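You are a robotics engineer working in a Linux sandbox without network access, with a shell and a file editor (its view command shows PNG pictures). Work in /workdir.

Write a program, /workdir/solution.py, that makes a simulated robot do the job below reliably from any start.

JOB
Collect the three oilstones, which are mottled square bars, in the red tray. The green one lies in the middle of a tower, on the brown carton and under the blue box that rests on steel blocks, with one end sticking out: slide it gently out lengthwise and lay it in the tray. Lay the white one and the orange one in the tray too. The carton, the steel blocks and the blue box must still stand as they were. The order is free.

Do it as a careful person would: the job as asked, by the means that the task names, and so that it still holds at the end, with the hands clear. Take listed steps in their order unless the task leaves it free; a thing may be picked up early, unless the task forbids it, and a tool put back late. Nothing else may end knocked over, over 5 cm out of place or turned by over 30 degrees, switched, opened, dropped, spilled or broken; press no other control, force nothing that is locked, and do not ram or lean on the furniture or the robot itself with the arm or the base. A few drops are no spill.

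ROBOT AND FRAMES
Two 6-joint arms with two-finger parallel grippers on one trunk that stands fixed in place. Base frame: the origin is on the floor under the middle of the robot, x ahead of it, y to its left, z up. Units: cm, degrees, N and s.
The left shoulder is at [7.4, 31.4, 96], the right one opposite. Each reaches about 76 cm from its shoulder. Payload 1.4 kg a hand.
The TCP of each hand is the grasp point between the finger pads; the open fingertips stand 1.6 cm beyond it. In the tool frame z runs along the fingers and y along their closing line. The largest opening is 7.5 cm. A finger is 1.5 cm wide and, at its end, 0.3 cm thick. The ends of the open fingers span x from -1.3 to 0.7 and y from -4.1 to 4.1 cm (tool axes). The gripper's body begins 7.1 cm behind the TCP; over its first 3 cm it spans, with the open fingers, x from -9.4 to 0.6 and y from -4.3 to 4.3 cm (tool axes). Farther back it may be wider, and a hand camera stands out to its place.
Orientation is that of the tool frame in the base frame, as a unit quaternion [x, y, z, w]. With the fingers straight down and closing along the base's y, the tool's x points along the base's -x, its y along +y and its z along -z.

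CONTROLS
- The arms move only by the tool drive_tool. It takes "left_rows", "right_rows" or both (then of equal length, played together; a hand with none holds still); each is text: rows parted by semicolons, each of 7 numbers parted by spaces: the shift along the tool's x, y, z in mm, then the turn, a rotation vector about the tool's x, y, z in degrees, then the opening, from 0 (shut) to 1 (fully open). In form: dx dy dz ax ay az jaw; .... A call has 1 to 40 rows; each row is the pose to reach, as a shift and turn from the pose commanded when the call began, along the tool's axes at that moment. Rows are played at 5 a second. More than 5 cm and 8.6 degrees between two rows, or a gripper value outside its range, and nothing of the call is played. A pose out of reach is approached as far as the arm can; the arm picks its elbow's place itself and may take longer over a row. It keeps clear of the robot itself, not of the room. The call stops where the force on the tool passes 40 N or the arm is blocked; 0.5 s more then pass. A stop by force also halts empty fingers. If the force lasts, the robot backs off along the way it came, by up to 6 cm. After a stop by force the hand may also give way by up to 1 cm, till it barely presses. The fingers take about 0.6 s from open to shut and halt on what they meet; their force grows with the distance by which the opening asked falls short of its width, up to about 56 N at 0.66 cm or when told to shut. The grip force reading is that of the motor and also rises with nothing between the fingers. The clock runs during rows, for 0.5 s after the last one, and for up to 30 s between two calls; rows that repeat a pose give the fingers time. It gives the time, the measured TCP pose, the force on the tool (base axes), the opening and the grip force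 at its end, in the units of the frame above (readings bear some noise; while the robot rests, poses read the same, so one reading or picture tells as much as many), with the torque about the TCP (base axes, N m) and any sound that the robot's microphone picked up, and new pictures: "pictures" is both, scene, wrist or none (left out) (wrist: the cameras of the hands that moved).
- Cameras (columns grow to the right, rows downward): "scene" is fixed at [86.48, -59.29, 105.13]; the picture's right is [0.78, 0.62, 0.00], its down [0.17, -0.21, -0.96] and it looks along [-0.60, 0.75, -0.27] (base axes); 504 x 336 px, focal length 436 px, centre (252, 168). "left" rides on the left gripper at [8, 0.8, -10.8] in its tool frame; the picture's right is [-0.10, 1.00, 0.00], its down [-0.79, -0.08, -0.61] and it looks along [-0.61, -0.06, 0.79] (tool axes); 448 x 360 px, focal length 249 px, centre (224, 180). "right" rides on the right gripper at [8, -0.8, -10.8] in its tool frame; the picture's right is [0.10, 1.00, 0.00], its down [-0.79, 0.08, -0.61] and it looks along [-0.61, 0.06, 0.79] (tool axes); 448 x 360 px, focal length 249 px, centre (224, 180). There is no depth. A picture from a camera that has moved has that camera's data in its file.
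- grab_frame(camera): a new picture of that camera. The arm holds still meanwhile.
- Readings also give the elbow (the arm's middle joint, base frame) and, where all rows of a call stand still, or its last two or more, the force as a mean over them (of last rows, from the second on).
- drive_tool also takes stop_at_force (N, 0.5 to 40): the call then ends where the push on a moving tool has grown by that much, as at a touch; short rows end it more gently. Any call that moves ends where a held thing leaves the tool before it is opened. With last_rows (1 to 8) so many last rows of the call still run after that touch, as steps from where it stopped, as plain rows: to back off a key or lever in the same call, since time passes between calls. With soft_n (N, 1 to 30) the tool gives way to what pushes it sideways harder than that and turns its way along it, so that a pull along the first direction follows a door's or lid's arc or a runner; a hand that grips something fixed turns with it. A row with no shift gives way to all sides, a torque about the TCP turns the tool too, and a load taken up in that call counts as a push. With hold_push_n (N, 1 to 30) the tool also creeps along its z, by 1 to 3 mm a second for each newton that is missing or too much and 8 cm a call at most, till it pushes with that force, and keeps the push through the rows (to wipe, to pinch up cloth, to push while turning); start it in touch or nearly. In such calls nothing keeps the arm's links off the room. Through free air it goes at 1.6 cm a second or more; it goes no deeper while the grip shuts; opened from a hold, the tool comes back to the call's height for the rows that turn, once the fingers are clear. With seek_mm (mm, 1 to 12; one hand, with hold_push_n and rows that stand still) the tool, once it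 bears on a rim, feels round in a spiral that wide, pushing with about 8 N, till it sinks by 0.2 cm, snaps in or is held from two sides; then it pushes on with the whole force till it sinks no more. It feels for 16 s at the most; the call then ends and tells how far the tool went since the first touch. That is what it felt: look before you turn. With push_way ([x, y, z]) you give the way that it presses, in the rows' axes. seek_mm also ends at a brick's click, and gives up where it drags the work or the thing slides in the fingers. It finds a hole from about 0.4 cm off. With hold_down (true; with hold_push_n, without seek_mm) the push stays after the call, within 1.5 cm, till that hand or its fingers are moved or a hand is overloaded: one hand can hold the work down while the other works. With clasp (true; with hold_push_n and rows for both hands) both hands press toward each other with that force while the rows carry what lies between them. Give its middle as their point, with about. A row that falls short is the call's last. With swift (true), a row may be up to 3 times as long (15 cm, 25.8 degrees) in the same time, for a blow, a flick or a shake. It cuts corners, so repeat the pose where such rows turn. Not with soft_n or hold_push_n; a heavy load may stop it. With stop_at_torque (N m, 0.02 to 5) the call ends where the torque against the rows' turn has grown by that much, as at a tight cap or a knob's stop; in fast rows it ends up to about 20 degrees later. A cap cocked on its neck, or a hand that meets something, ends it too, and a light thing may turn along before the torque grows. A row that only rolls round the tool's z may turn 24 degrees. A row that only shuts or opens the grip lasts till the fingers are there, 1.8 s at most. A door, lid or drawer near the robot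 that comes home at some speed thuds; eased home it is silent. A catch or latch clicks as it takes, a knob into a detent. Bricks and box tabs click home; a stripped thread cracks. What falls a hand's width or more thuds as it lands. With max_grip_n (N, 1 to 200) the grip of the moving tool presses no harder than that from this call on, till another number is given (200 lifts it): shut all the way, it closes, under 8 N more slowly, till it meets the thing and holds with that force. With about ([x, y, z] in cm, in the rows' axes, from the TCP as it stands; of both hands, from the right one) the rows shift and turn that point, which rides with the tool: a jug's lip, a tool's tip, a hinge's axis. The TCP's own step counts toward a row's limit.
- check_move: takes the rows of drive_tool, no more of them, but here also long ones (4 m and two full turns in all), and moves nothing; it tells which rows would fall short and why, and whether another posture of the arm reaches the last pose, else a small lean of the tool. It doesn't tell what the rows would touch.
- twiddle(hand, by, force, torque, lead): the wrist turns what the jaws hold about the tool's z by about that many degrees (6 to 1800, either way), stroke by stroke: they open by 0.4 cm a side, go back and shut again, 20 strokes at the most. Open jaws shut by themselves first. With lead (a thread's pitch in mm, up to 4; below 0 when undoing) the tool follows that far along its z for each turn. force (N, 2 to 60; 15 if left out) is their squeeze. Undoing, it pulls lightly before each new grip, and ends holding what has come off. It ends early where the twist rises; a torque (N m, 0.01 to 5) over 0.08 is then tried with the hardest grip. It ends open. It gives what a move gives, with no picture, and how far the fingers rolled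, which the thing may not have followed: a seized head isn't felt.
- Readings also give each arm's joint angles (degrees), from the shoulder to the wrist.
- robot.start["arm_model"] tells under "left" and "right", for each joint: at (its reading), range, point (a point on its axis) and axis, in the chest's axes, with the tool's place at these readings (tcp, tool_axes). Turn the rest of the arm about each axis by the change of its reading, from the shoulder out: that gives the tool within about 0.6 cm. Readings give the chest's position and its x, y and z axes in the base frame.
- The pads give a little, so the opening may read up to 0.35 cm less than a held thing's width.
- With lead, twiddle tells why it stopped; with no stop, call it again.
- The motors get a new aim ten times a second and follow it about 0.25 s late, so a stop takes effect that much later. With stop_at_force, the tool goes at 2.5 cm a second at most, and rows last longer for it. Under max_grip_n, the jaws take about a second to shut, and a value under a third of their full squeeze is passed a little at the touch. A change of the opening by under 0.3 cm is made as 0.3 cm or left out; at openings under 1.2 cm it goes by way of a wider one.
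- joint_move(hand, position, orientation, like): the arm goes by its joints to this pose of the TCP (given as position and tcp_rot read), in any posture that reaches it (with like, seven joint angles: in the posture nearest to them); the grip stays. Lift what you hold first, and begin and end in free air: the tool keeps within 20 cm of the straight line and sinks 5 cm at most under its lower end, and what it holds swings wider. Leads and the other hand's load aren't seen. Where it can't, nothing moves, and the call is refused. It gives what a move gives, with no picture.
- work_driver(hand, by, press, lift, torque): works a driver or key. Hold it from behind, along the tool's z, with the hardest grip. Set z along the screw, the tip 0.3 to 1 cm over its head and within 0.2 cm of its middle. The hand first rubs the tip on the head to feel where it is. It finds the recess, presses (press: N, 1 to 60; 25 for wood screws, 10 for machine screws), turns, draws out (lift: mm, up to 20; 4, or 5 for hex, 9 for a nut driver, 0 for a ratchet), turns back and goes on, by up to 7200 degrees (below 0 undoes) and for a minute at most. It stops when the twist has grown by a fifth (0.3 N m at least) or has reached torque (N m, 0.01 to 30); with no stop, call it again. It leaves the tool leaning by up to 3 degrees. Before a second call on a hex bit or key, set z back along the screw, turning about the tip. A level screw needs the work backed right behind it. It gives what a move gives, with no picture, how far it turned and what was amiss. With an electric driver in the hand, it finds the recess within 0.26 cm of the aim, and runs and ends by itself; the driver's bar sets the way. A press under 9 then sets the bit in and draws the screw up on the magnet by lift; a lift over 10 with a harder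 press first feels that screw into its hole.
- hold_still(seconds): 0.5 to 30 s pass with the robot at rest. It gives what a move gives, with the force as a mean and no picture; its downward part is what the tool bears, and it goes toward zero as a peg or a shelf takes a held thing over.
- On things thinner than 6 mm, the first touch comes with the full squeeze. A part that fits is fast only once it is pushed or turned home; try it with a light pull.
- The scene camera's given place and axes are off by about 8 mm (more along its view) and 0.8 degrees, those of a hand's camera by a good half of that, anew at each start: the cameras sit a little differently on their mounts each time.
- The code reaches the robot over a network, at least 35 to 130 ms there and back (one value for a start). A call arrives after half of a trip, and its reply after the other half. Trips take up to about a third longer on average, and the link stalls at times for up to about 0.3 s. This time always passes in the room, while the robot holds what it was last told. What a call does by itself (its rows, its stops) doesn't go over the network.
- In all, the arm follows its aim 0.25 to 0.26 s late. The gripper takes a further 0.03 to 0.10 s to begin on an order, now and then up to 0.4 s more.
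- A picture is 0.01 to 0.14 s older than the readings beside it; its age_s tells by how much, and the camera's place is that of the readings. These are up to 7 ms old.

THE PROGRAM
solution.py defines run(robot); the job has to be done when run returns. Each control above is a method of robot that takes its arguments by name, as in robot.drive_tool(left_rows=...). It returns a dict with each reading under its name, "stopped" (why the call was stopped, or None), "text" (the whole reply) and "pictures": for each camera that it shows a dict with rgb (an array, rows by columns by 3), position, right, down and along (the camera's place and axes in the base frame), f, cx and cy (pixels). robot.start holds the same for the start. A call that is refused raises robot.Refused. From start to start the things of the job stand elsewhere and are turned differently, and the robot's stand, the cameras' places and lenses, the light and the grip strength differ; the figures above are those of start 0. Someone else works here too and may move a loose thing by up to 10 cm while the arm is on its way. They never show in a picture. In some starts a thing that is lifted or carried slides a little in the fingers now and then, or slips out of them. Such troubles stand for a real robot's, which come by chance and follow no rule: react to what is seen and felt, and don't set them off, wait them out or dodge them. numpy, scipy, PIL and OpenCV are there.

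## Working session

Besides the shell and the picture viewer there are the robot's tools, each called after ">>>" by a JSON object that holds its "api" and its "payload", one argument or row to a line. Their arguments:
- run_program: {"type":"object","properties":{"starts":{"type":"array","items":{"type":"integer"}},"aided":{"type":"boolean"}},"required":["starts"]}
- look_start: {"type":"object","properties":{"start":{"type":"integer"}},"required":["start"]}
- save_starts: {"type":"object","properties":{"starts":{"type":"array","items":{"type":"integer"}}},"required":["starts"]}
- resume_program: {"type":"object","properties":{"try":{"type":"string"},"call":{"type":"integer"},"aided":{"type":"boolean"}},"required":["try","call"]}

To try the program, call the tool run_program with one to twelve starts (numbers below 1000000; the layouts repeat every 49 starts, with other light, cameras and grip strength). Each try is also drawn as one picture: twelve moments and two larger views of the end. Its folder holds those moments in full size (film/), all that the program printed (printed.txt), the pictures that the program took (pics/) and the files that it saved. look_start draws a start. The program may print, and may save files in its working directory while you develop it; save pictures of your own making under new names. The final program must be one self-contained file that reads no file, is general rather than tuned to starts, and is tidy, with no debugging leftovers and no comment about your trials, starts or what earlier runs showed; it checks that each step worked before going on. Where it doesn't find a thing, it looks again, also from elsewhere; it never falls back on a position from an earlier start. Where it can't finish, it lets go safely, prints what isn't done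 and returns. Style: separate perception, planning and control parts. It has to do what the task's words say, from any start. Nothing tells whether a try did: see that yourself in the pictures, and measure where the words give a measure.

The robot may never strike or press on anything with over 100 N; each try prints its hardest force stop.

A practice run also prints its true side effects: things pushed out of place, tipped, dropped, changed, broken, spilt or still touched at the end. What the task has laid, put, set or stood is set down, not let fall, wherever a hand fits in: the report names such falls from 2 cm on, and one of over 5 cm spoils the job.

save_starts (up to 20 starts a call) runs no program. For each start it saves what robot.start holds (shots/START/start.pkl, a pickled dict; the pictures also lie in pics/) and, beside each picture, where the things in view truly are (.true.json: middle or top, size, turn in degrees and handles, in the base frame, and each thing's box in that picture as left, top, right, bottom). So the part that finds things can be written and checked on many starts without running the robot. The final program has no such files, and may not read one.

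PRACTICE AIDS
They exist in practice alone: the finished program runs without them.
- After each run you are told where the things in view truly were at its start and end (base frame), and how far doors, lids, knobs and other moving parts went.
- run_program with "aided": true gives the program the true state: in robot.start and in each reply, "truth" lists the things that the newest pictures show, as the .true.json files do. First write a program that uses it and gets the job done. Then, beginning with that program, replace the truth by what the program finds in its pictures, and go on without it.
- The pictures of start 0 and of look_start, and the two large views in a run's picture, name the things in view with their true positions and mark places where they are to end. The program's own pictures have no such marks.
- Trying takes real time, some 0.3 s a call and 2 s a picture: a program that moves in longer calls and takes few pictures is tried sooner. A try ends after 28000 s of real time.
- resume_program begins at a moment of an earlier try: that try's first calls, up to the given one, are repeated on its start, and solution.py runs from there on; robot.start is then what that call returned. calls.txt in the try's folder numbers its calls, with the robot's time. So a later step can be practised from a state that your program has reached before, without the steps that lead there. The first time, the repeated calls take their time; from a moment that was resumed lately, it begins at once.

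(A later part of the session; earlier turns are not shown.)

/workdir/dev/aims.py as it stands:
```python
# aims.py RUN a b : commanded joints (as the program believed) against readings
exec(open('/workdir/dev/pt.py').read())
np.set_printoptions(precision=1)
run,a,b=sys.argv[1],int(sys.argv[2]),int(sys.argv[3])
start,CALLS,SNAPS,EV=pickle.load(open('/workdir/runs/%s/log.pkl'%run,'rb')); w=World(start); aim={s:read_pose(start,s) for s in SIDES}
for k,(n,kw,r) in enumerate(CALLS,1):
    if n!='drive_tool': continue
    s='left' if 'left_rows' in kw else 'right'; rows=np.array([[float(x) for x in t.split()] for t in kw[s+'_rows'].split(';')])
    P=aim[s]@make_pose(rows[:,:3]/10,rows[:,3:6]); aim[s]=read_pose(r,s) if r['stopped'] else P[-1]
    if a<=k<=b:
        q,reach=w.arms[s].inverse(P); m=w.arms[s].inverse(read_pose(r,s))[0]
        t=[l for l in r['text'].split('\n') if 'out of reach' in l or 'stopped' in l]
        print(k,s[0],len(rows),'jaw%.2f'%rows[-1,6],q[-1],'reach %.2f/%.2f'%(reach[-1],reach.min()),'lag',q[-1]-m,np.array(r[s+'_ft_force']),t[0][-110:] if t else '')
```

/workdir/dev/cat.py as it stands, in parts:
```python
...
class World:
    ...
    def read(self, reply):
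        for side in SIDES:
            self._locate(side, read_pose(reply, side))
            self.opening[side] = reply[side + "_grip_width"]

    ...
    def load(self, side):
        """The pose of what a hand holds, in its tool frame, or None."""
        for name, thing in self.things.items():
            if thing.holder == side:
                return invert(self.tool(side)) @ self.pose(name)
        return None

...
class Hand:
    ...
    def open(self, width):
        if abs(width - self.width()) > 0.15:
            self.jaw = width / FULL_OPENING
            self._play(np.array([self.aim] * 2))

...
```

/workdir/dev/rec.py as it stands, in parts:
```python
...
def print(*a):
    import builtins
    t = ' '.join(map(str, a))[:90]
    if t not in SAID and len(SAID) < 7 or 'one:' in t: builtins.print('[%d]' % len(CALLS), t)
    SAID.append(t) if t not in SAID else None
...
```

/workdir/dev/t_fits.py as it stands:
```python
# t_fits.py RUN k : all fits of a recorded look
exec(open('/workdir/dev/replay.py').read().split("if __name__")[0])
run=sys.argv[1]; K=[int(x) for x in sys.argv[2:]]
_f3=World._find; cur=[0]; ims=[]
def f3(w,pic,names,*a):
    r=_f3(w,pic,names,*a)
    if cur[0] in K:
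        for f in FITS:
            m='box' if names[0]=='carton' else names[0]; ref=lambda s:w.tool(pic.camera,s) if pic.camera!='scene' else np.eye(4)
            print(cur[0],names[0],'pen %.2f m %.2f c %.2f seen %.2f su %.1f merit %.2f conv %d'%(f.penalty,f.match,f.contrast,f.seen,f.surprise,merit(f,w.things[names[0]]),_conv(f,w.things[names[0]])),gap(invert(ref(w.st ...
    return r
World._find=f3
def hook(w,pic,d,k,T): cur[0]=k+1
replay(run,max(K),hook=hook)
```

>>> {"api": "run_program", "payload": {
  "starts": [41,42,43,46,47,48,34,36,37,4],
  "aided": true
}}

```text
start 41: the program ran to its end; ended at 298 s after 150 calls; force stops 0; side effects: oilstone was let fall 4 cm into its place; picture: runs/017_start41/film.png
truly, at the start (base frame, cm): oilstone middle [52.5, 32.7, 82.2], turned -90.0 degrees; reject tray top [57.4, 1.1, 71.5], turned 38.0 degrees; oilstone middle [43.8, 22.6, 72.2], turned -9.0 degrees; oilstone middle [56.6, -21.1, 72.2], turned 140.0 degrees; spares box middle [47.5, 38.8, 88.0], turned -90.0 degrees; steel block blank middle [47.5, 38.8, 84.0], turned -90.0 degrees; steel block blank middle [47.5, 38.8, 82.0], turned -90.0 degrees; steel block blank middle [56.5, 38.8, 84.0], turned -90.0 degrees; steel block blank middle [56.5, 38.8, 82.0], turned -90.0 degrees; carton middle [52.0, 36.8, 76.0], turned -85.0 degrees; reject tray middle [57.4, 1.1, 72.2], turned 38.0 degrees
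truly, at the end (base frame, cm): oilstone middle [54.9, 1.5, 72.7], turned 23.0 degrees; reject tray top [57.4, 1.1, 71.5], turned 38.0 degrees; oilstone middle [62.7, 4.2, 72.7], turned -52.0 degrees; oilstone middle [57.9, -2.3, 72.7], turned -139.0 degrees; spares box middle [47.4, 38.7, 88.0], turned -91.0 degrees; steel block blank middle [47.4, 38.7, 84.0], turned -90.0 degrees; steel block blank middle [47.4, 38.7, 82.0], turned -90.0 degrees; steel block blank middle [56.4, 38.7, 84.0], turned -90.0 degrees; carton middle [52.0, 36.8, 76.0], turned -85.0 degrees; steel block blank middle [56.4, 38.7, 82.0], turned -90.0 degrees
[49] the second loose stone is not to be seen
[72] injected drop carry
[109] injected drop slide
[150] Done: the three stones lie in the tray.

start 42: the program ran to its end; ended at 347 s after 184 calls; force stops 0; side effects: none; picture: runs/017_start42/film.png
truly, at the start (base frame, cm): oilstone middle [47.5, 18.0, 82.2], turned -90.0 degrees; reject tray top [53.1, -23.0, 71.5], turned -173.0 degrees; oilstone middle [40.2, 7.8, 72.2], turned -13.0 degrees; oilstone middle [46.8, -35.9, 72.2], turned 6.0 degrees; spares box middle [42.5, 24.1, 88.0], turned -90.0 degrees; steel block blank middle [42.5, 24.1, 82.0], turned -90.0 degrees; steel block blank middle [51.5, 24.1, 84.0], turned -90.0 degrees; steel block blank middle [51.5, 24.1, 82.0], turned -90.0 degrees; carton middle [47.0, 22.1, 76.0], turned -85.0 degrees; reject tray middle [53.1, -23.0, 72.2], turned -173.0 degrees
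truly, at the end (base frame, cm): oilstone middle [51.8, -27.3, 72.7], turned -173.0 degrees; reject tray top [53.1, -23.1, 71.5], turned -173.0 degrees; oilstone middle [53.2, -23.3, 72.7], turned 6.0 degrees; oilstone middle [52.2, -19.1, 72.7], turned 7.0 degrees; spares box middle [42.5, 24.1, 88.0], turned -90.0 degrees; steel block blank middle [42.5, 24.1, 82.0], turned -90.0 degrees; steel block blank middle [51.5, 24.1, 84.0], turned -90.0 degrees; steel block blank middle [51.5, 24.1, 82.0], turned -90.0 degrees; carton middle [47.0, 22.1, 76.0], turned -85.0 degrees; reject tray middle [53.1, -23.1, 72.2], turned -173.0 degrees
[72] injected drop carry
[147] injected drop slide
[184] Done: the three stones lie in the tray.

start 43: the program ran to its end; ended at 312 s after 165 calls; force stops 0; side effects: none; picture: runs/017_start43/film.png
truly, at the start (base frame, cm): oilstone middle [57.5, 17.8, 82.2], turned -90.0 degrees; reject tray top [61.0, -14.6, 71.5], turned -65.0 degrees; oilstone middle [58.6, 7.7, 72.2], turned 18.0 degrees; oilstone middle [47.3, -35.1, 72.2], turned -6.0 degrees; spares box middle [52.5, 23.9, 88.0], turned -90.0 degrees; steel block blank middle [52.5, 23.9, 84.0], turned -90.0 degrees; steel block blank middle [52.5, 23.9, 82.0], turned -90.0 degrees; reject tray middle [61.0, -14.6, 72.2], turned -65.0 degrees; steel block blank middle [61.5, 23.9, 84.0], turned -90.0 degrees; steel block blank middle [61.5, 23.9, 82.0], turned -90.0 degrees; carton middle [57.0, 21.9, 76.0], turned -85.0 degrees
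truly, at the end (base frame, cm): oilstone middle [59.1, -9.9, 72.7], turned 26.0 degrees; reject tray top [61.0, -14.6, 71.5], turned -64.0 degrees; oilstone middle [63.7, -19.9, 72.7], turned 26.0 degrees; oilstone middle [61.6, -15.2, 72.7], turned 25.0 degrees; spares box middle [52.5, 23.9, 88.0], turned -90.0 degrees; steel block blank middle [52.5, 23.9, 84.0], turned -90.0 degrees; steel block blank middle [52.5, 23.9, 82.0], turned -90.0 degrees; steel block blank middle [61.6, 23.9, 84.0], turned -89.0 degrees
[60] injected drop carry
[118] injected drop slide
[165] Done: the three stones lie in the tray.

start 46: the program ran to its end; ended at 347 s after 166 calls; force stops 0; side effects: none; picture: runs/017_start46/film.png
truly, at the start (base frame, cm): oilstone middle [47.6, 30.9, 82.2], turned -90.0 degrees; reject tray top [44.8, -0.7, 71.5], turned 39.0 degrees; oilstone middle [42.6, 17.8, 72.2], turned 27.0 degrees; oilstone middle [48.9, -21.4, 72.2], turned -50.0 degrees; spares box middle [42.6, 37.0, 88.0], turned -90.0 degrees; steel block blank middle [42.6, 37.0, 84.0], turned -90.0 degrees; steel block blank middle [42.6, 37.0, 82.0], turned -90.0 degrees; steel block blank middle [51.6, 37.0, 84.0], turned -90.0 degrees; steel block blank middle [51.6, 37.0, 82.0], turned -90.0 degrees; carton middle [47.1, 35.0, 76.0], turned -85.0 degrees; reject tray middle [44.8, -0.7, 72.2], turned 39.0 degrees
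truly, at the end (base frame, cm): oilstone middle [41.5, 1.6, 72.7], turned -141.0 degrees; reject tray top [44.8, -0.7, 71.5], turned 39.0 degrees; oilstone middle [44.7, -0.8, 72.7], turned 40.0 degrees; oilstone middle [46.7, -4.4, 72.7], turned 40.0 degrees; spares box middle [42.5, 37.0, 88.0], turned -91.0 degrees; steel block blank middle [42.6, 37.1, 84.0], turned -90.0 degrees; steel block blank middle [42.6, 37.0, 82.0], turned -90.0 degrees; steel block blank middle [51.6, 37.0, 84.0], turned -90.0 degrees; steel block blank middle [51.6, 37.0, 82.0], turned -90.0 degrees; carton middle [47.1, 35.0, 76.0], turned -85.0 degrees
[66] injected drop carry
[130] injected drop slide
[166] Done: the three stones lie in the tray.

start 47: the program ran to its end; ended at 452 s after 278 calls; force stops 0; side effects: none; picture: runs/017_start47/film.png
truly, at the start (base frame, cm): oilstone middle [60.7, 25.9, 82.2], turned -90.0 degrees; reject tray top [49.0, -11.0, 71.5], turned -178.0 degrees; oilstone middle [55.6, 3.8, 72.2], turned -4.0 degrees; oilstone middle [65.4, -20.5, 72.2], turned -75.0 degrees; spares box middle [55.7, 32.0, 88.0], turned -90.0 degrees; reject tray middle [49.0, -11.0, 72.2], turned -178.0 degrees; steel block blank middle [55.7, 32.0, 84.0], turned -90.0 degrees; steel block blank middle [55.7, 32.0, 82.0], turned -90.0 degrees; steel block blank middle [64.7, 32.0, 84.0], turned -90.0 degrees; carton middle [60.2, 30.0, 76.0], turned -85.0 degrees; steel block blank middle [64.7, 32.0, 82.0], turned -90.0 degrees
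truly, at the end (base frame, cm): oilstone middle [47.8, -7.0, 72.7], turned -176.0 degrees; reject tray top [49.1, -10.6, 71.5], turned -176.0 degrees; oilstone middle [49.2, -10.6, 72.7], turned 5.0 degrees; oilstone middle [48.5, -14.3, 72.7], turned 5.0 degrees; spares box middle [55.7, 32.0, 88.0], turned -90.0 degrees; steel block blank middle [55.7, 32.0, 84.0], turned -90.0 degrees; steel block blank middle [55.7, 32.0, 82.0], turned -90.0 degrees; steel block blank middle [64.7, 32.0, 84.0], turned -90.0 degrees; carton middle [60.2, 30.0, 76.0], turned -85.0 degrees; steel block blank middle [64.7, 32.0, 82.0], turned -90.0 degrees
[31] the right hand was stopped: stopped in row 6 (right hand): the held thing left the tool; t
[85] the right hand was stopped: stopped in row 2 (right hand): the held thing left the tool; t
[157] injected drop slide
[166] the green stone did not get to its place
[238] injected drop carry
[278] Done: the three stones lie in the tray.

start 48: the program ran to its end; ended at 274 s after 150 calls; force stops 0; side effects: oilstone was let fall 4 cm into its place; picture: runs/017_start48/film.png
truly, at the start (base frame, cm): oilstone middle [59.1, 25.9, 82.2], turned -90.0 degrees; reject tray top [54.8, -5.1, 71.5], turned 173.0 degrees; oilstone middle [47.1, 7.4, 72.2], turned -173.0 degrees; oilstone middle [55.8, -27.8, 72.2], turned 68.0 degrees; spares box middle [54.1, 32.0, 88.0], turned -90.0 degrees; steel block blank middle [54.1, 32.0, 84.0], turned -90.0 degrees; steel block blank middle [54.1, 32.0, 82.0], turned -90.0 degrees; reject tray middle [54.8, -5.1, 72.2], turned 173.0 degrees; steel block blank middle [63.1, 32.0, 84.0], turned -90.0 degrees; steel block blank middle [63.1, 32.0, 82.0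], turned -90.0 degrees; carton middle [58.6, 30.0, 76.0], turned -85.0 degrees
truly, at the end (base frame, cm): oilstone middle [53.5, -0.8, 72.7], turned 173.0 degrees; reject tray top [54.8, -5.1, 71.5], turned 173.0 degrees; oilstone middle [55.3, -5.2, 72.7], turned 173.0 degrees; oilstone middle [54.1, -8.8, 72.7], turned 1.0 degrees; spares box middle [54.1, 32.0, 88.0], turned -90.0 degrees; steel block blank middle [54.1, 32.0, 84.0], turned -90.0 degrees; steel block blank middle [54.1, 32.0, 82.0], turned -90.0 degrees; steel block blank middle [63.1, 32.0, 84.0], turned -90.0 degrees; carton middle [58.6, 30.0, 76.0], turned -85.0 degrees; steel block blank middle [63.1, 32.0, 82.0], turned -90.0 degrees
[43] the second loose stone is not where it was
[67] injected drop carry
[103] injected drop slide
[150] Done: the three stones lie in the tray.

start 34: the program ran to its end; ended at 314 s after 153 calls; force stops 0; side effects: oilstone was dropped, not set down; oilstone was let fall 7 cm into its place; picture: runs/017_start34/film.png
truly, at the start (base frame, cm): oilstone middle [61.7, 20.9, 82.2], turned -90.0 degrees; reject tray top [68.2, -13.9, 71.5], turned -8.0 degrees; oilstone middle [56.6, 9.2, 72.2], turned -124.0 degrees; oilstone middle [60.9, -36.5, 72.2], turned -155.0 degrees; spares box middle [56.7, 27.0, 88.0], turned -90.0 degrees; steel block blank middle [56.7, 27.0, 84.0], turned -90.0 degrees; steel block blank middle [56.7, 27.0, 82.0], turned -90.0 degrees
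truly, at the end (base frame, cm): oilstone middle [66.9, -9.6, 72.7], turned 172.0 degrees; reject tray top [68.2, -13.9, 71.5], turned -8.0 degrees; oilstone middle [68.4, -13.7, 72.7], turned 173.0 degrees; oilstone middle [67.7, -17.9, 72.7], turned 169.0 degrees; spares box middle [56.7, 27.0, 88.0], turned -90.0 degrees; steel block blank middle [56.7, 27.0, 84.0], turned -90.0 degrees; steel block blank middle [56.7, 27.0, 82.0], turned -90.0 degrees
[47] the second loose stone is not to be seen
[70] injected drop carry
[104] injected drop slide
[153] Done: the three stones lie in the tray.

start 36: the program ran to its end; ended at 496 s after 272 calls; force stops 0; side effects: none; picture: runs/017_start36/film.png
truly, at the start (base frame, cm): oilstone middle [52.5, 12.6, 82.2], turned -90.0 degrees; reject tray top [52.0, -19.3, 71.5], turned -112.0 degrees; oilstone middle [52.3, 2.6, 72.2], turned 12.0 degrees; oilstone middle [41.1, -41.2, 72.2], turned -19.0 degrees; spares box middle [47.5, 18.7, 88.0], turned -90.0 degrees; steel block blank middle [47.5, 18.7, 84.0], turned -90.0 degrees; steel block blank middle [47.5, 18.7, 82.0], turned -90.0 degrees; reject tray middle [52.0, -19.3, 72.2], turned -112.0 degrees; steel block blank middle [56.5, 18.7, 84.0], turned -90.0 degrees; steel block blank middle [56.5, 18.7, 82.0], turned -90.0 degrees; carton middle [52.0, 16.7, 76.0], turned -85.0 degrees
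truly, at the end (base frame, cm): oilstone middle [54.7, -22.9, 72.7], turned -112.0 degrees; reject tray top [52.0, -19.3, 71.5], turned -111.0 degrees; oilstone middle [53.1, -18.1, 72.7], turned 66.0 degrees; oilstone middle [48.4, -16.8, 72.7], turned 69.0 degrees; spares box middle [47.5, 18.7, 88.0], turned -90.0 degrees; steel block blank middle [47.5, 18.7, 84.0], turned -90.0 degrees; steel block blank middle [47.5, 18.7, 82.0], turned -90.0 degrees; steel block blank middle [56.5, 18.7, 84.0], turned -90.0 degrees; steel block blank middle [56.5, 18.7, 82.0], turned -90.0 degrees
[59] the right hand was stopped: stopped in row 6 (right hand): the held thing left the tool; t
[86] injected drop carry
[98] the second loose stone is not to be seen
[131] injected drop slide
[272] Done: the three stones lie in the tray.

start 37: the program ran to its end; ended at 261 s after 123 calls; force stops 0; side effects: oilstone was let fall 5 cm into its place; picture: runs/017_start37/film.png
truly, at the start (base frame, cm): oilstone middle [47.5, 27.0, 82.2], turned -90.0 degrees; reject tray top [50.5, -6.5, 71.5], turned 46.0 degrees; oilstone middle [49.0, 18.7, 72.2], turned 13.0 degrees; oilstone middle [40.0, -21.9, 72.2], turned 0.0 degrees; spares box middle [42.5, 33.1, 88.0], turned -90.0 degrees; steel block blank middle [42.5, 33.1, 84.0], turned -90.0 degrees; steel block blank middle [42.5, 33.1, 82.0], turned -90.0 degrees; steel block blank middle [51.5, 33.1, 84.0], turned -90.0 degrees; steel block blank middle [51.5, 33.1, 82.0], turned -90.0 degrees; carton middle [47.0, 31.1, 76.0], turned -85.0 degrees; reject tray middle [50.5, -6.5, 72.2], turned 46.0 degrees
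truly, at the end (base frame, cm): oilstone middle [50.2, -7.2, 72.7], turned 136.0 degrees; reject tray top [50.5, -6.5, 71.5], turned 46.0 degrees; oilstone middle [55.3, -2.8, 72.7], turned -44.0 degrees; oilstone middle [46.8, -10.7, 72.7], turned -49.0 degrees; spares box middle [42.5, 33.1, 88.0], turned -90.0 degrees; steel block blank middle [42.5, 33.1, 84.0], turned -90.0 degrees; steel block blank middle [42.5, 33.1, 82.0], turned -90.0 degrees; steel block blank middle [51.5, 33.1, 84.0], turned -90.0 degrees; steel block blank middle [51.5, 33.1, 82.0], turned -90.0 degrees; carton middle [47.0, 31.1, 76.0], turned -85.0 degrees
[68] injected drop carry
[100] injected drop slide
[123] Done: the three stones lie in the tray.

start 4: the program ran to its end; ended at 289 s after 166 calls; force stops 0; side effects: oilstone was dropped, not set down; oilstone was let fall 5 cm into its place; picture: runs/017_start4/film.png
truly, at the start (base frame, cm): oilstone middle [57.5, 25.2, 82.2], turned -90.0 degrees; reject tray top [56.1, -6.2, 71.5], turned -91.0 degrees; oilstone middle [48.2, 13.1, 72.2], turned 99.0 degrees; oilstone middle [55.9, -36.7, 72.2], turned 42.0 degrees; spares box middle [52.5, 31.3, 88.0], turned -90.0 degrees; steel block blank middle [52.5, 31.3, 84.0], turned -90.0 degrees; steel block blank middle [52.5, 31.3, 82.0], turned -90.0 degrees; reject tray middle [56.1, -6.2, 72.2], turned -91.0 degrees; steel block blank middle [61.5, 31.3, 84.0], turned -90.0 degrees; steel block blank middle [61.5, 31.3, 82.0], turned -90.0 degrees; carton middle [57.0, 29.3, 76.0], turned -85.0 degrees
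truly, at the end (base frame, cm): oilstone middle [56.0, -11.2, 72.7], turned 179.0 degrees; reject tray top [56.1, -6.2, 71.5], turned -91.0 degrees; oilstone middle [56.5, -0.3, 72.7], turned -1.0 degrees; oilstone middle [56.0, -5.0, 72.7], turned 15.0 degrees; spares box middle [52.5, 31.3, 88.0], turned -90.0 degrees; steel block blank middle [52.5, 31.3, 84.0], turned -90.0 degrees; steel block blank middle [52.5, 31.3, 82.0], turned -90.0 degrees; steel block blank middle [61.5, 31.3, 84.0], turned -90.0 degrees; carton middle [57.0, 29.3, 76.0], turned -85.0 degrees
[52] the second loose stone is not where it was
[75] injected drop carry
[114] injected drop slide
[166] Done: the three stones lie in the tray.
```

```bash
cd /workdir; python3 - <<'EOF'
import pickle,numpy as np,re,glob
for f in sorted(glob.glob('/workdir/runs/017_*')):
    s,C,S,E=pickle.load(open(f+'/log.pkl','rb')); N=open(f+'/notes.txt').read().split('\n'); out=[]
    for i,l in enumerate(N):
        if 'DROP' in l or 'left the tool' in l:
            nxt=[x for x in N[i:] if 'PICK' in x]; k=int(nxt[0].split(':')[0]); looks=sum('LOOK' in x for x in N[i:N.index(nxt[0],i)])
            T=[t for c in C[:k][::-1] for t in c[2].get('truth',[]) if t['name']=='oilstone'][:6]
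            out.append('%s: %d looks, tilt/z %s -> %s'%(l.split(':')[0],looks,sorted({(t['tilt'],t['centre'][2]) for t in T if t['tilt'] or t['centre'][2]>72.9}),nxt[0].split('PICK ')[1][:34]))
    print(f[-7:],' | '.join(out))
EOF
dev/n 017_start36 131 272 110 | grep -vE "settle|LOOK" | head -30;  dev/n 017_start47 80 245 110 | grep -vE "settle|LOOK" | head -40
```

```text
start34 67: 4 looks, tilt/z [(0, 82.2), (90, 72.7)] -> green R s-5.4 t-7 r-90 cost 20.4 | 101: 5 looks, tilt/z [(90, 72.2), (90, 72.7)] -> green R s5.2 t39 cost 8.0
start36 59: 3 looks, tilt/z [(0, 82.2)] -> second loose R s0.0 t-0 cost 6.3 | 83: 3 looks, tilt/z [(0, 82.2), (9, 73.7)] -> second loose R s4.0 t-0 o4 cost 9. | 128: 3 looks, tilt/z [(9, 73.7)] -> green R s4.0 t33 cost 9.3 | 154: 3 looks, tilt/z [(9, 73.7)] -> green R s4.0 t24 cost 9.5 | 205: 4 looks, tilt/z [(10, 73.7)] -> second loose R s2.0 t24 o4 cost 7. | 232: 4 looks, tilt/z [(10, 73.8)] -> second loose R s2.0 t12 o4 cost 7.
131: SETBACK injected drop slide
140: PICK green R s4.0 t33 cost 9.3
153: SHUT 2.45
154: SETBACK the right hand was stopped: stopped in row 6 (right hand): the held thing left the tool; the comm
163: PICK green R s4.0 t24 cost 9.5
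178: SHUT 2.45
180: PLACES green (True, ([ -2. , -4. , 0.55, 0. , -0. , 180. ])) cost 4.3
192: PICK second loose R s4.0 t12 o4 cost 8.5
204: SHUT 2.45
205: SETBACK the right hand was stopped: stopped in row 6 (right hand): the held thing left the tool; the comm
216: PICK second loose R s2.0 t24 o4 cost 7.9
231: SHUT 2.45
232: SETBACK the right hand was stopped: stopped in row 6 (right hand): the held thing left the tool; the comm
243: PICK second loose R s2.0 t12 o4 cost 7.2
258: SHUT 2.45
260: PLACES second loose (True, ([ 1. , 4. , 0.55, -0. , 0. , 180. ])) cost 1.8
85: SETBACK the right hand was stopped: stopped in row 2 (right hand): the held thing left the tool; the comma
87: PICK second loose R s0.0 t24 r-20 o6 cost 12.2
106: SETBACK the right hand was stopped: stopped in row 2 (right hand): the held thing left the tool; the comm
107: PICK second loose R s0.0 t24 r-20 o6 cost 12.2
128: SETBACK the right hand was stopped: stopped in row 2 (right hand): the held thing left the tool; the comm
129: PICK green L s-5.4 t-7 r-82 cost 21.1
145: SHUT 2.47
154: DROP slide
157: SETBACK injected drop slide
158: PLACES green (True, ([-2. , 4. , 1.45, 0. , -0. , 15. ])) cost 11.0
166: SETBACK the green stone did not get to its place
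168: PLACES green (False, ([46.66, 9.76, 72.17, 0. , 0. , 42.94])) cost 12.5
179: PICK green R s4.0 t24 cost 7.4
198: SHUT 2.47
200: PLACES green (True, ([ -1. , 4. , 0.55, -0. , 0. , 180. ])) cost 2.8
213: PICK second loose R s0.0 t33 r-20 g16 o6 cost 13.5
232: SHUT 2.47
234: PLACES second loose (True, ([ -1. , -4. , 0.55, 0. , -0. , 180. ])) cost 2.5
235: DROP carry
238: SETBACK injected drop carryTraceback (most recent call last):
  File "<stdin>", line 6, in <module>
IndexError: list index out of range
```

```bash
cd /workdir && dev/n 017_start47 70 108 150 | grep -v settle; python3 - <<'EOF'
import pickle,numpy as np
s,C,S,E=pickle.load(open('/workdir/runs/017_start47/log.pkl','rb'))
for i in [*range(80,88),*range(102,107),*range(227,233)]:
    n,k,r=C[i]
    if n!='drive_tool': continue
    g=[t for t in r.get('truth',[]) if t['name']=='oilstone' and t['centre'][1]<-16]
    print(i+1,k['right_rows'].split()[-1],np.round(r['right_position'],1),r['right_grip_width'],r['right_grasp_force'],np.round(r['right_ft_force'],1),[(t['centre'],t['yaw'],t['tilt']) for t in g],str(r['stopped'])[:20])
print([l for l in C[84][2]['text'].split('\n') if ':' not in l[:22] or 'stop' in l][:3])
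EOF
dev/n 017_start47 145 168 150; dev/n 017_start41 42 52 190 | grep -v settle;  dev/n 017_start34 40 50 190 | grep -v settle; dev/n 017_start36 92 102 190 | grep -v settle
```

```text
72: LOOK#21 r 1s s d0.3/0.2 | s 0.76/0.68/1.0/6
78: LOOK#22 r 0s s d0.1/0.1 | s 0.84/0.58/1.0/0
85: SETBACK the right hand was stopped: stopped in row 2 (right hand): the held thing left the tool; the commanded pose is now the measured one
87: PICK second loose R s0.0 t24 r-20 o6 cost 12.2
90: LOOK#23 r 1s s d0.1/0.7 | s 0.69/0.70/1.0/5
93: LOOK#24 r 1s s d0.1/0.4 | s 0.75/0.63/1.0/2
99: LOOK#25 r 1s s d0.1/0.2 | s 0.81/0.66/1.0/1
106: SETBACK the right hand was stopped: stopped in row 2 (right hand): the held thing left the tool; the commanded pose is now the measured one
107: PICK second loose R s0.0 t24 r-20 o6 cost 12.2
81 0.747 [ 65.2 -19.4  73.2] 5.54 0.0 [-6.2 -2.8  2.8] [([65.4, -20.5, 72.2], -75.0, 0)] None
82 0.747 [ 65.1 -19.3  73.2] 5.54 0.1 [9.3 2.8 3.7] [([65.4, -20.5, 72.2], -75.0, 0)] None
83 0.587 [ 65.  -19.3  73. ] 4.34 0.1 [ 1.2 -0.1  4.2] [([65.4, -20.5, 72.2], -75.0, 0)] None
84 0.453 [ 64.9 -19.3  72.8] 3.36 0.1 [-1.3 -0.1  2.7] [([65.5, -20.5, 72.2], -76.0, 0)] None
85 0.360 [ 65.4 -19.3  73.5] 2.54 8.2 [1.8 0.3 0.6] [([66.1, -20.4, 72.6], -75.0, 18)] stopped in row 2 (ri
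86 0.360 [ 62.  -17.3  78.8] 2.81 0.1 [11.8  2.6 -2.5] [([65.3, -20.3, 72.2], -74.0, 0)] None
87 0.360 [ 62.3 -17.2  79.5] 2.81 0.0 [-4.8 -2.9 -1.4] [([65.3, -20.3, 72.2], -74.0, 0)] None
88 0.360 [ 62.7 -19.   78.7] 2.81 0.1 [2.1 1.2 2.8] [([65.3, -20.3, 72.2], -74.0, 0)] None
103 0.747 [ 65.8 -21.2  73.2] 5.59 0.2 [3.6 0.5 2.3] [([65.3, -20.3, 72.2], -74.0, 0)] None
104 0.587 [ 65.6 -21.2  73. ] 4.39 0.1 [-2.3  0.1  3.5] [([65.3, -20.3, 72.2], -74.0, 0)] None
105 0.453 [ 65.4 -21.2  72.8] 3.38 0.0 [-2.2 -0.2  3. ] [([65.5, -20.2, 72.2], -73.0, 0)] None
106 0.360 [ 65.5 -21.2  73.2] 2.52 1.1 [ 4.   1.2 -0.7] [([65.6, -20.2, 72.6], -74.0, 20)] stopped in row 2 (ri
107 0.360 [ 62.5 -19.2  78.8] 2.83 0.0 [ 7.8  1.3 -2.8] [([65.9, -20.1, 72.2], -74.0, 0)] None
228 0.747 [ 66.3 -20.9  73.1] 5.59 0.0 [-8.3 -0.5  1.9] [([65.8, -20.1, 72.2], -74.0, 0)] None
229 0.587 [ 66.2 -21.   73. ] 4.39 0.1 [-6.7 -1.3  2.1] [([65.9, -20.0, 72.2], -74.0, 0)] None
230 0.453 [ 66.2 -21.   73. ] 3.41 0.1 [-1.   0.3  1.3] [([66.1, -19.9, 72.2], -72.0, 0)] None
231 0.360 [ 66.7 -20.8  73.4] 2.83 0.1 [ 2.3  0.4 -0.1] [([66.9, -19.7, 72.6], -59.0, 18)] None
232 0.000 [ 66.7 -20.8  73.4] 2.47 52.7 [-1.5 -0.5  2.5] [([66.8, -19.7, 72.6], -59.0, 22)] None
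233 0.000 [ 66.6 -20.7  78.5] 2.47 53.3 [-1.8 -0.2 -4.8] [([66.6, -19.7, 77.5], -58.0, 21)] None
["right joints allow a turn about the tool's z of: [30.0, -20.0]", 'stopped in row 2 (right hand): the held thing left the tool; the commanded pose is now the measured one']
145: SHUT 2.47
146: LOOK#33 l 1s g* d0.1/0.1 | g 0.95/0.52/0.2/0
147: settle [ 0.01 0.09 0.19 0.31 -0.1 0.1 ]
149: settle [ 0.09 -0.12 0.23 -0.32 -0.29 0.27]
150: settle [ 0.11 0.07 0.16 -0.07 -0.29 0.26]
151: settle [ 0. -0.07 0.14 0.05 -0.18 -0.2 ]
152: settle [ 0.11 0.11 0.11 -0.05 -0.05 0.46]
153: settle [-0.08 -0.07 0.1 -0.02 -0.19 -0.01]
154: DROP slide
157: SETBACK injected drop slide
158: LOOK#34 l 0s g* d0.0/0.4 | g 0.87/0.11/0.5/1
158: PLACES green (True, ([-2. , 4. , 1.45, 0. , -0. , 15. ])) cost 11.0
159: settle [ 0.09 -0.12 0.1 0.25 -0.24 0.02]
160: LOOK#35 l 1s t d0.4/0.5; f d0.4/0.5; g* d0.0/0.4 | t 0.57/0.69/0.5/4 f 0.82/0.58/0.6/1 g 0.79/0.10/0.5/0
162: settle [ 0.48 -0.44 1.23 -1.37 -0.96 -0.12]
166: settle [ 0.59 -0.5 1.56 -0.74 -1.94 0.08]
166: SETBACK the green stone did not get to its place
167: settle [ 0.36 0.18 -0.11 -0.04 0.1 -0.15]
168: LOOK#36 l 1s t d0.2/0.1; f d0.2/0.1; g* d0.5/5.5 | t 0.55/0.73/0.5/1 f 0.85/0.63/0.6/0 g+ 0.79/0.11/0.5/2
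168: PLACES green (False, ([46.66, 9.76, 72.17, 0. , 0. , 42.94])) cost 12.5
43: LOOK#13 l 3s t d0.5/0.5; f d0.5/0.5; s d0.6/0.5 | t 0.74/0.82/1.0/4 f 0.82/0.75/1.0/0 s 0.67/0.50/1.0/0
43: PICK second loose R s2.0 t33 cost 7.9
46: LOOK#14 r 2s s d0.3/0.5 | s 0.56/0.69/1.0/1
49: LOOK#15 r 1s | !s+ 0.46/0.63/1.0/1
49: SETBACK the second loose stone is not to be seen
52: LOOK#16 r 9s t d0.6/0.7; f d0.6/0.7; s d7.4/180.0 | t 0.70/0.83/0.6/3 f 0.94/0.00/0.2/1 s+ 0.78/0.73/1.0/0
42: LOOK#13 r 6s b d0.7/0.5; t d0.4/0.5; f d0.4/0.5 | c 0.48/0.18/0.4/3 t 0.64/0.88/1.0/0 f 0.74/0.78/1.0/0
42: PICK second loose R s5.2 t39 cost 7.9
44: LOOK#14 r 3s b d0.1/0.3; t d0.2/0.3; f d0.1/0.4; s d0.1/0.3 | c 0.57/0.00/0.3/0 t 0.64/0.52/0.7/1 f 0.88/0.00/0.2/0 s 0.60/0.69/1.0/0
47: LOOK#15 r 3s t d0.2/0.2 | t 0.56/0.53/0.6/2 !s+ 0.62/0.00/0.6/0
47: SETBACK the second loose stone is not to be seen
50: LOOK#16 r 5s t d0.5/0.4; f d0.5/0.4; s d8.6/0.4 | t 0.55/0.66/1.0/2 f 0.84/0.58/1.0/1 s+ 0.77/0.76/1.0/0
93: LOOK#25 r 9s t d0.1/0.0; f d0.1/0.1; s d0.2/0.1 | t 0.76/0.66/1.0/1 f 0.73/0.55/0.8/0 s 0.66/0.10/1.0/2
95: LOOK#26 r 1s b d0.4/0.3; t d0.2/0.3; f d0.2/0.3; s d0.1/0.4 | c 0.33/0.00/0.4/0 t 0.73/0.89/1.0/1 f 0.87/0.75/1.0/2 s 0.64/0.71/0.9/1
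95: PICK second loose R s4.0 t-0 o4 cost 9.5
98: LOOK#27 r 1s t d0.2/0.2; f d0.2/0.2 | t 0.70/0.81/0.6/2 f 0.83/0.61/0.7/3 !s+ 0.65/0.71/0.9/0
98: SETBACK the second loose stone is not to be seen
101: LOOK#28 r 5s b d0.5/0.4; t d0.2/0.4; f d0.3/0.5; s d0.9/13.7 | c 0.67/0.38/0.8/2 t 0.70/0.70/1.0/1 f 0.91/0.63/0.8/0 s++ 0.87/0.50/1.0/0
```

```bash
cd /workdir && export OMP_NUM_THREADS=1 OPENBLAS_NUM_THREADS=1; python3 - <<'EOF'
import pickle,numpy as np
s,C,S,E=pickle.load(open('/workdir/runs/017_start47/log.pkl','rb'))
print(s['arm_model']['left']['range'])
for i in range(158,167):
    n,k,r=C[i]
    if n=='drive_tool': print(i+1,np.round(r['left_position'],1),r['left_joint angles'],np.round(r['left_ft_force'],1),r['left_elbow'],[l[:90] for l in r['text'].split('\n') if not l.startswith(('left','right','chest','time'))][:2])
EOF
python3 dev/aims.py 017_start47 159 166 2>&1 | cut -c1-170 | tail -8; dev/n 017_start36 86 94 200 | grep LOOK;  python3 dev/t_fits.py 017_start36 24 25 | grep second | sort -k1,1n -k15,15nr | awk '{k[$1]++} k[$1]<5' | cut -c1-150
```

```text
[[-148.0, 173.0], [-88.0, 118.0], [0.0, 0.0], [2.0, 175.0], [-88.0, 88.0], [2.0, 178.0], [-118.0, 118.0]]
159 [ 41.5 -10.5  80. ] [56.0, 63.7, 0.0, 50.8, 61.7, 99.4, -109.2] [-1.7  2.6 -0.3] [20.4, 8.7, 107.7] []
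161 [ 41.4 -10.3  80. ] [56.1, 62.8, 0.0, 52.7, 60.5, 99.7, -109.4] [ 4.1 -5.2 -0.5] [20.2, 8.8, 108.1] []
162 [ 41.7 -10.5  81.4] [55.9, 60.6, 0.0, 53.9, 59.6, 99.5, -109.9] [-4.1  6.3  0.2] [19.99, 9.29, 109.01] []
163 [ 41.8 -10.7  76.5] [56.0, 65.3, 0.0, 56.1, 52.9, 99.9, -109.6] [ 1.4 -4.1  2.5] [20.49, 8.39, 106.99] []
164 [ 41.8 -10.7  76.4] [56.3, 65.4, 0.0, 56.5, 52.3, 100.9, -108.9] [-0.7  0.5  6.3] [20.42, 8.41, 107.01] []
165 [ 41.8 -10.6  76.4] [56.2, 65.4, 0.0, 56.6, 52.2, 100.8, -109.2] [-0.4 -3.   6.4] [20.53, 8.4, 107.01] []
166 [ 41.8 -10.6  76.4] [56.2, 65.4, 0.0, 56.6, 52.2, 100.8, -109.5] [-0.9 -1.5  7.1] [20.53, 8.4, 107.01] []
167 [ 42.2 -10.5  81.7] [55.7, 61.3, 0.0, 52.1, 60.8, 100.6, -110.0] [ 0.7 -0.3  0. ] [20.21, 9.2, 108.7] []
159 l 20 jaw0.00 [  56.1   63.4   52.4   60.3   99.8 -109.5] reach 2.91/2.91 lag [ 0.1 -0.3  1.6 -1.4  0.4 -0.3] [-1.7  2.6 -0.3] 
161 l 1 jaw0.00 [  56.3   60.4   55.2   58.6  100.9 -110. ] reach 3.33/3.33 lag [ 0.1 -2.6  2.7 -2.2  1.1 -0.7] [ 4.1 -5.2 -0.5] 
162 l 1 jaw0.00 [  55.9   58.9   55.2   58.1  100.3 -110.3] reach 3.34/3.34 lag [ 0.  -1.7  1.3 -1.6  0.7 -0.4] [-4.1  6.3  0.2] 
163 l 12 jaw0.00 [  56.1   66.4   58.1   50.8  100.3 -109.5] reach 3.81/3.36 lag [ 0.1  1.   1.9 -2.1  0.4  0.2] [ 1.4 -4.1  2.5] 
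164 l 1 jaw0.00 [  56.2   67.7   58.4   50.4  100.  -109.4] reach 3.86/3.86 lag [-0.1  2.3  1.7 -1.8 -0.9 -0.4] [-0.7  0.5  6.3] 
165 l 1 jaw0.00 [  55.9   68.1   58.4   50.4   99.7 -110. ] reach 3.86/3.86 lag [-0.4  2.7  1.7 -1.7 -1.2 -0.9] [-0.4 -3.   6.4] 
166 l 1 jaw0.00 [  55.7   68.1   58.4   50.4   99.7 -110.5] reach 3.86/3.86 lag [-0.5  2.7  1.7 -1.7 -1.  -1. ] [-0.9 -1.5  7.1] 
91: LOOK#24 r 1s t d0.3/0.3; f d0.3/0.3; s d0.6/2.6 | t 0.76/0.79/0.9/2 f 0.62/0.65/0.9/0 s 0.80/0.44/1.0/3
93: LOOK#25 r 9s t d0.1/0.0; f d0.1/0.1; s d0.2/0.1 | t 0.76/0.66/1.0/1 f 0.73/0.55/0.8/0 s 0.66/0.10/1.0/2
24 second loose pen 0.00 m 0.80 c 0.44 seen 0.97 su 3.2 merit 1.10 conv 1 [-0.38  0.5   0.06 -0.14  0.48 -2.41] *
24 second loose pen 0.00 m 0.69 c 0.40 seen 0.98 su 2.1 merit 0.83 conv 1 [-0.35  0.46  0.07 -0.07  0.17 -1.01] 
25 second loose pen 0.24 m 0.88 c 0.30 seen 0.98 su 1.6 merit 0.93 conv 0 [   0.07    0.07   -1.49  -58.56   51.78 -161.85] 
25 second loose pen 0.24 m 0.87 c 0.30 seen 0.98 su 0.7 merit 0.90 conv 0 [-0.03  0.   -1.24 10.11 -7.16 -0.21] 
25 second loose pen 0.12 m 0.79 c 0.20 seen 0.96 su 0.1 merit 0.72 conv 0 [-0.49  0.11  0.18 -2.04  1.4  -5.01] 
25 second loose pen 0.12 m 0.78 c 0.20 seen 0.96 su 0.1 merit 0.70 conv 0 [-0.49  0.1   0.17 -2.    1.37 -4.9 ] 
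```

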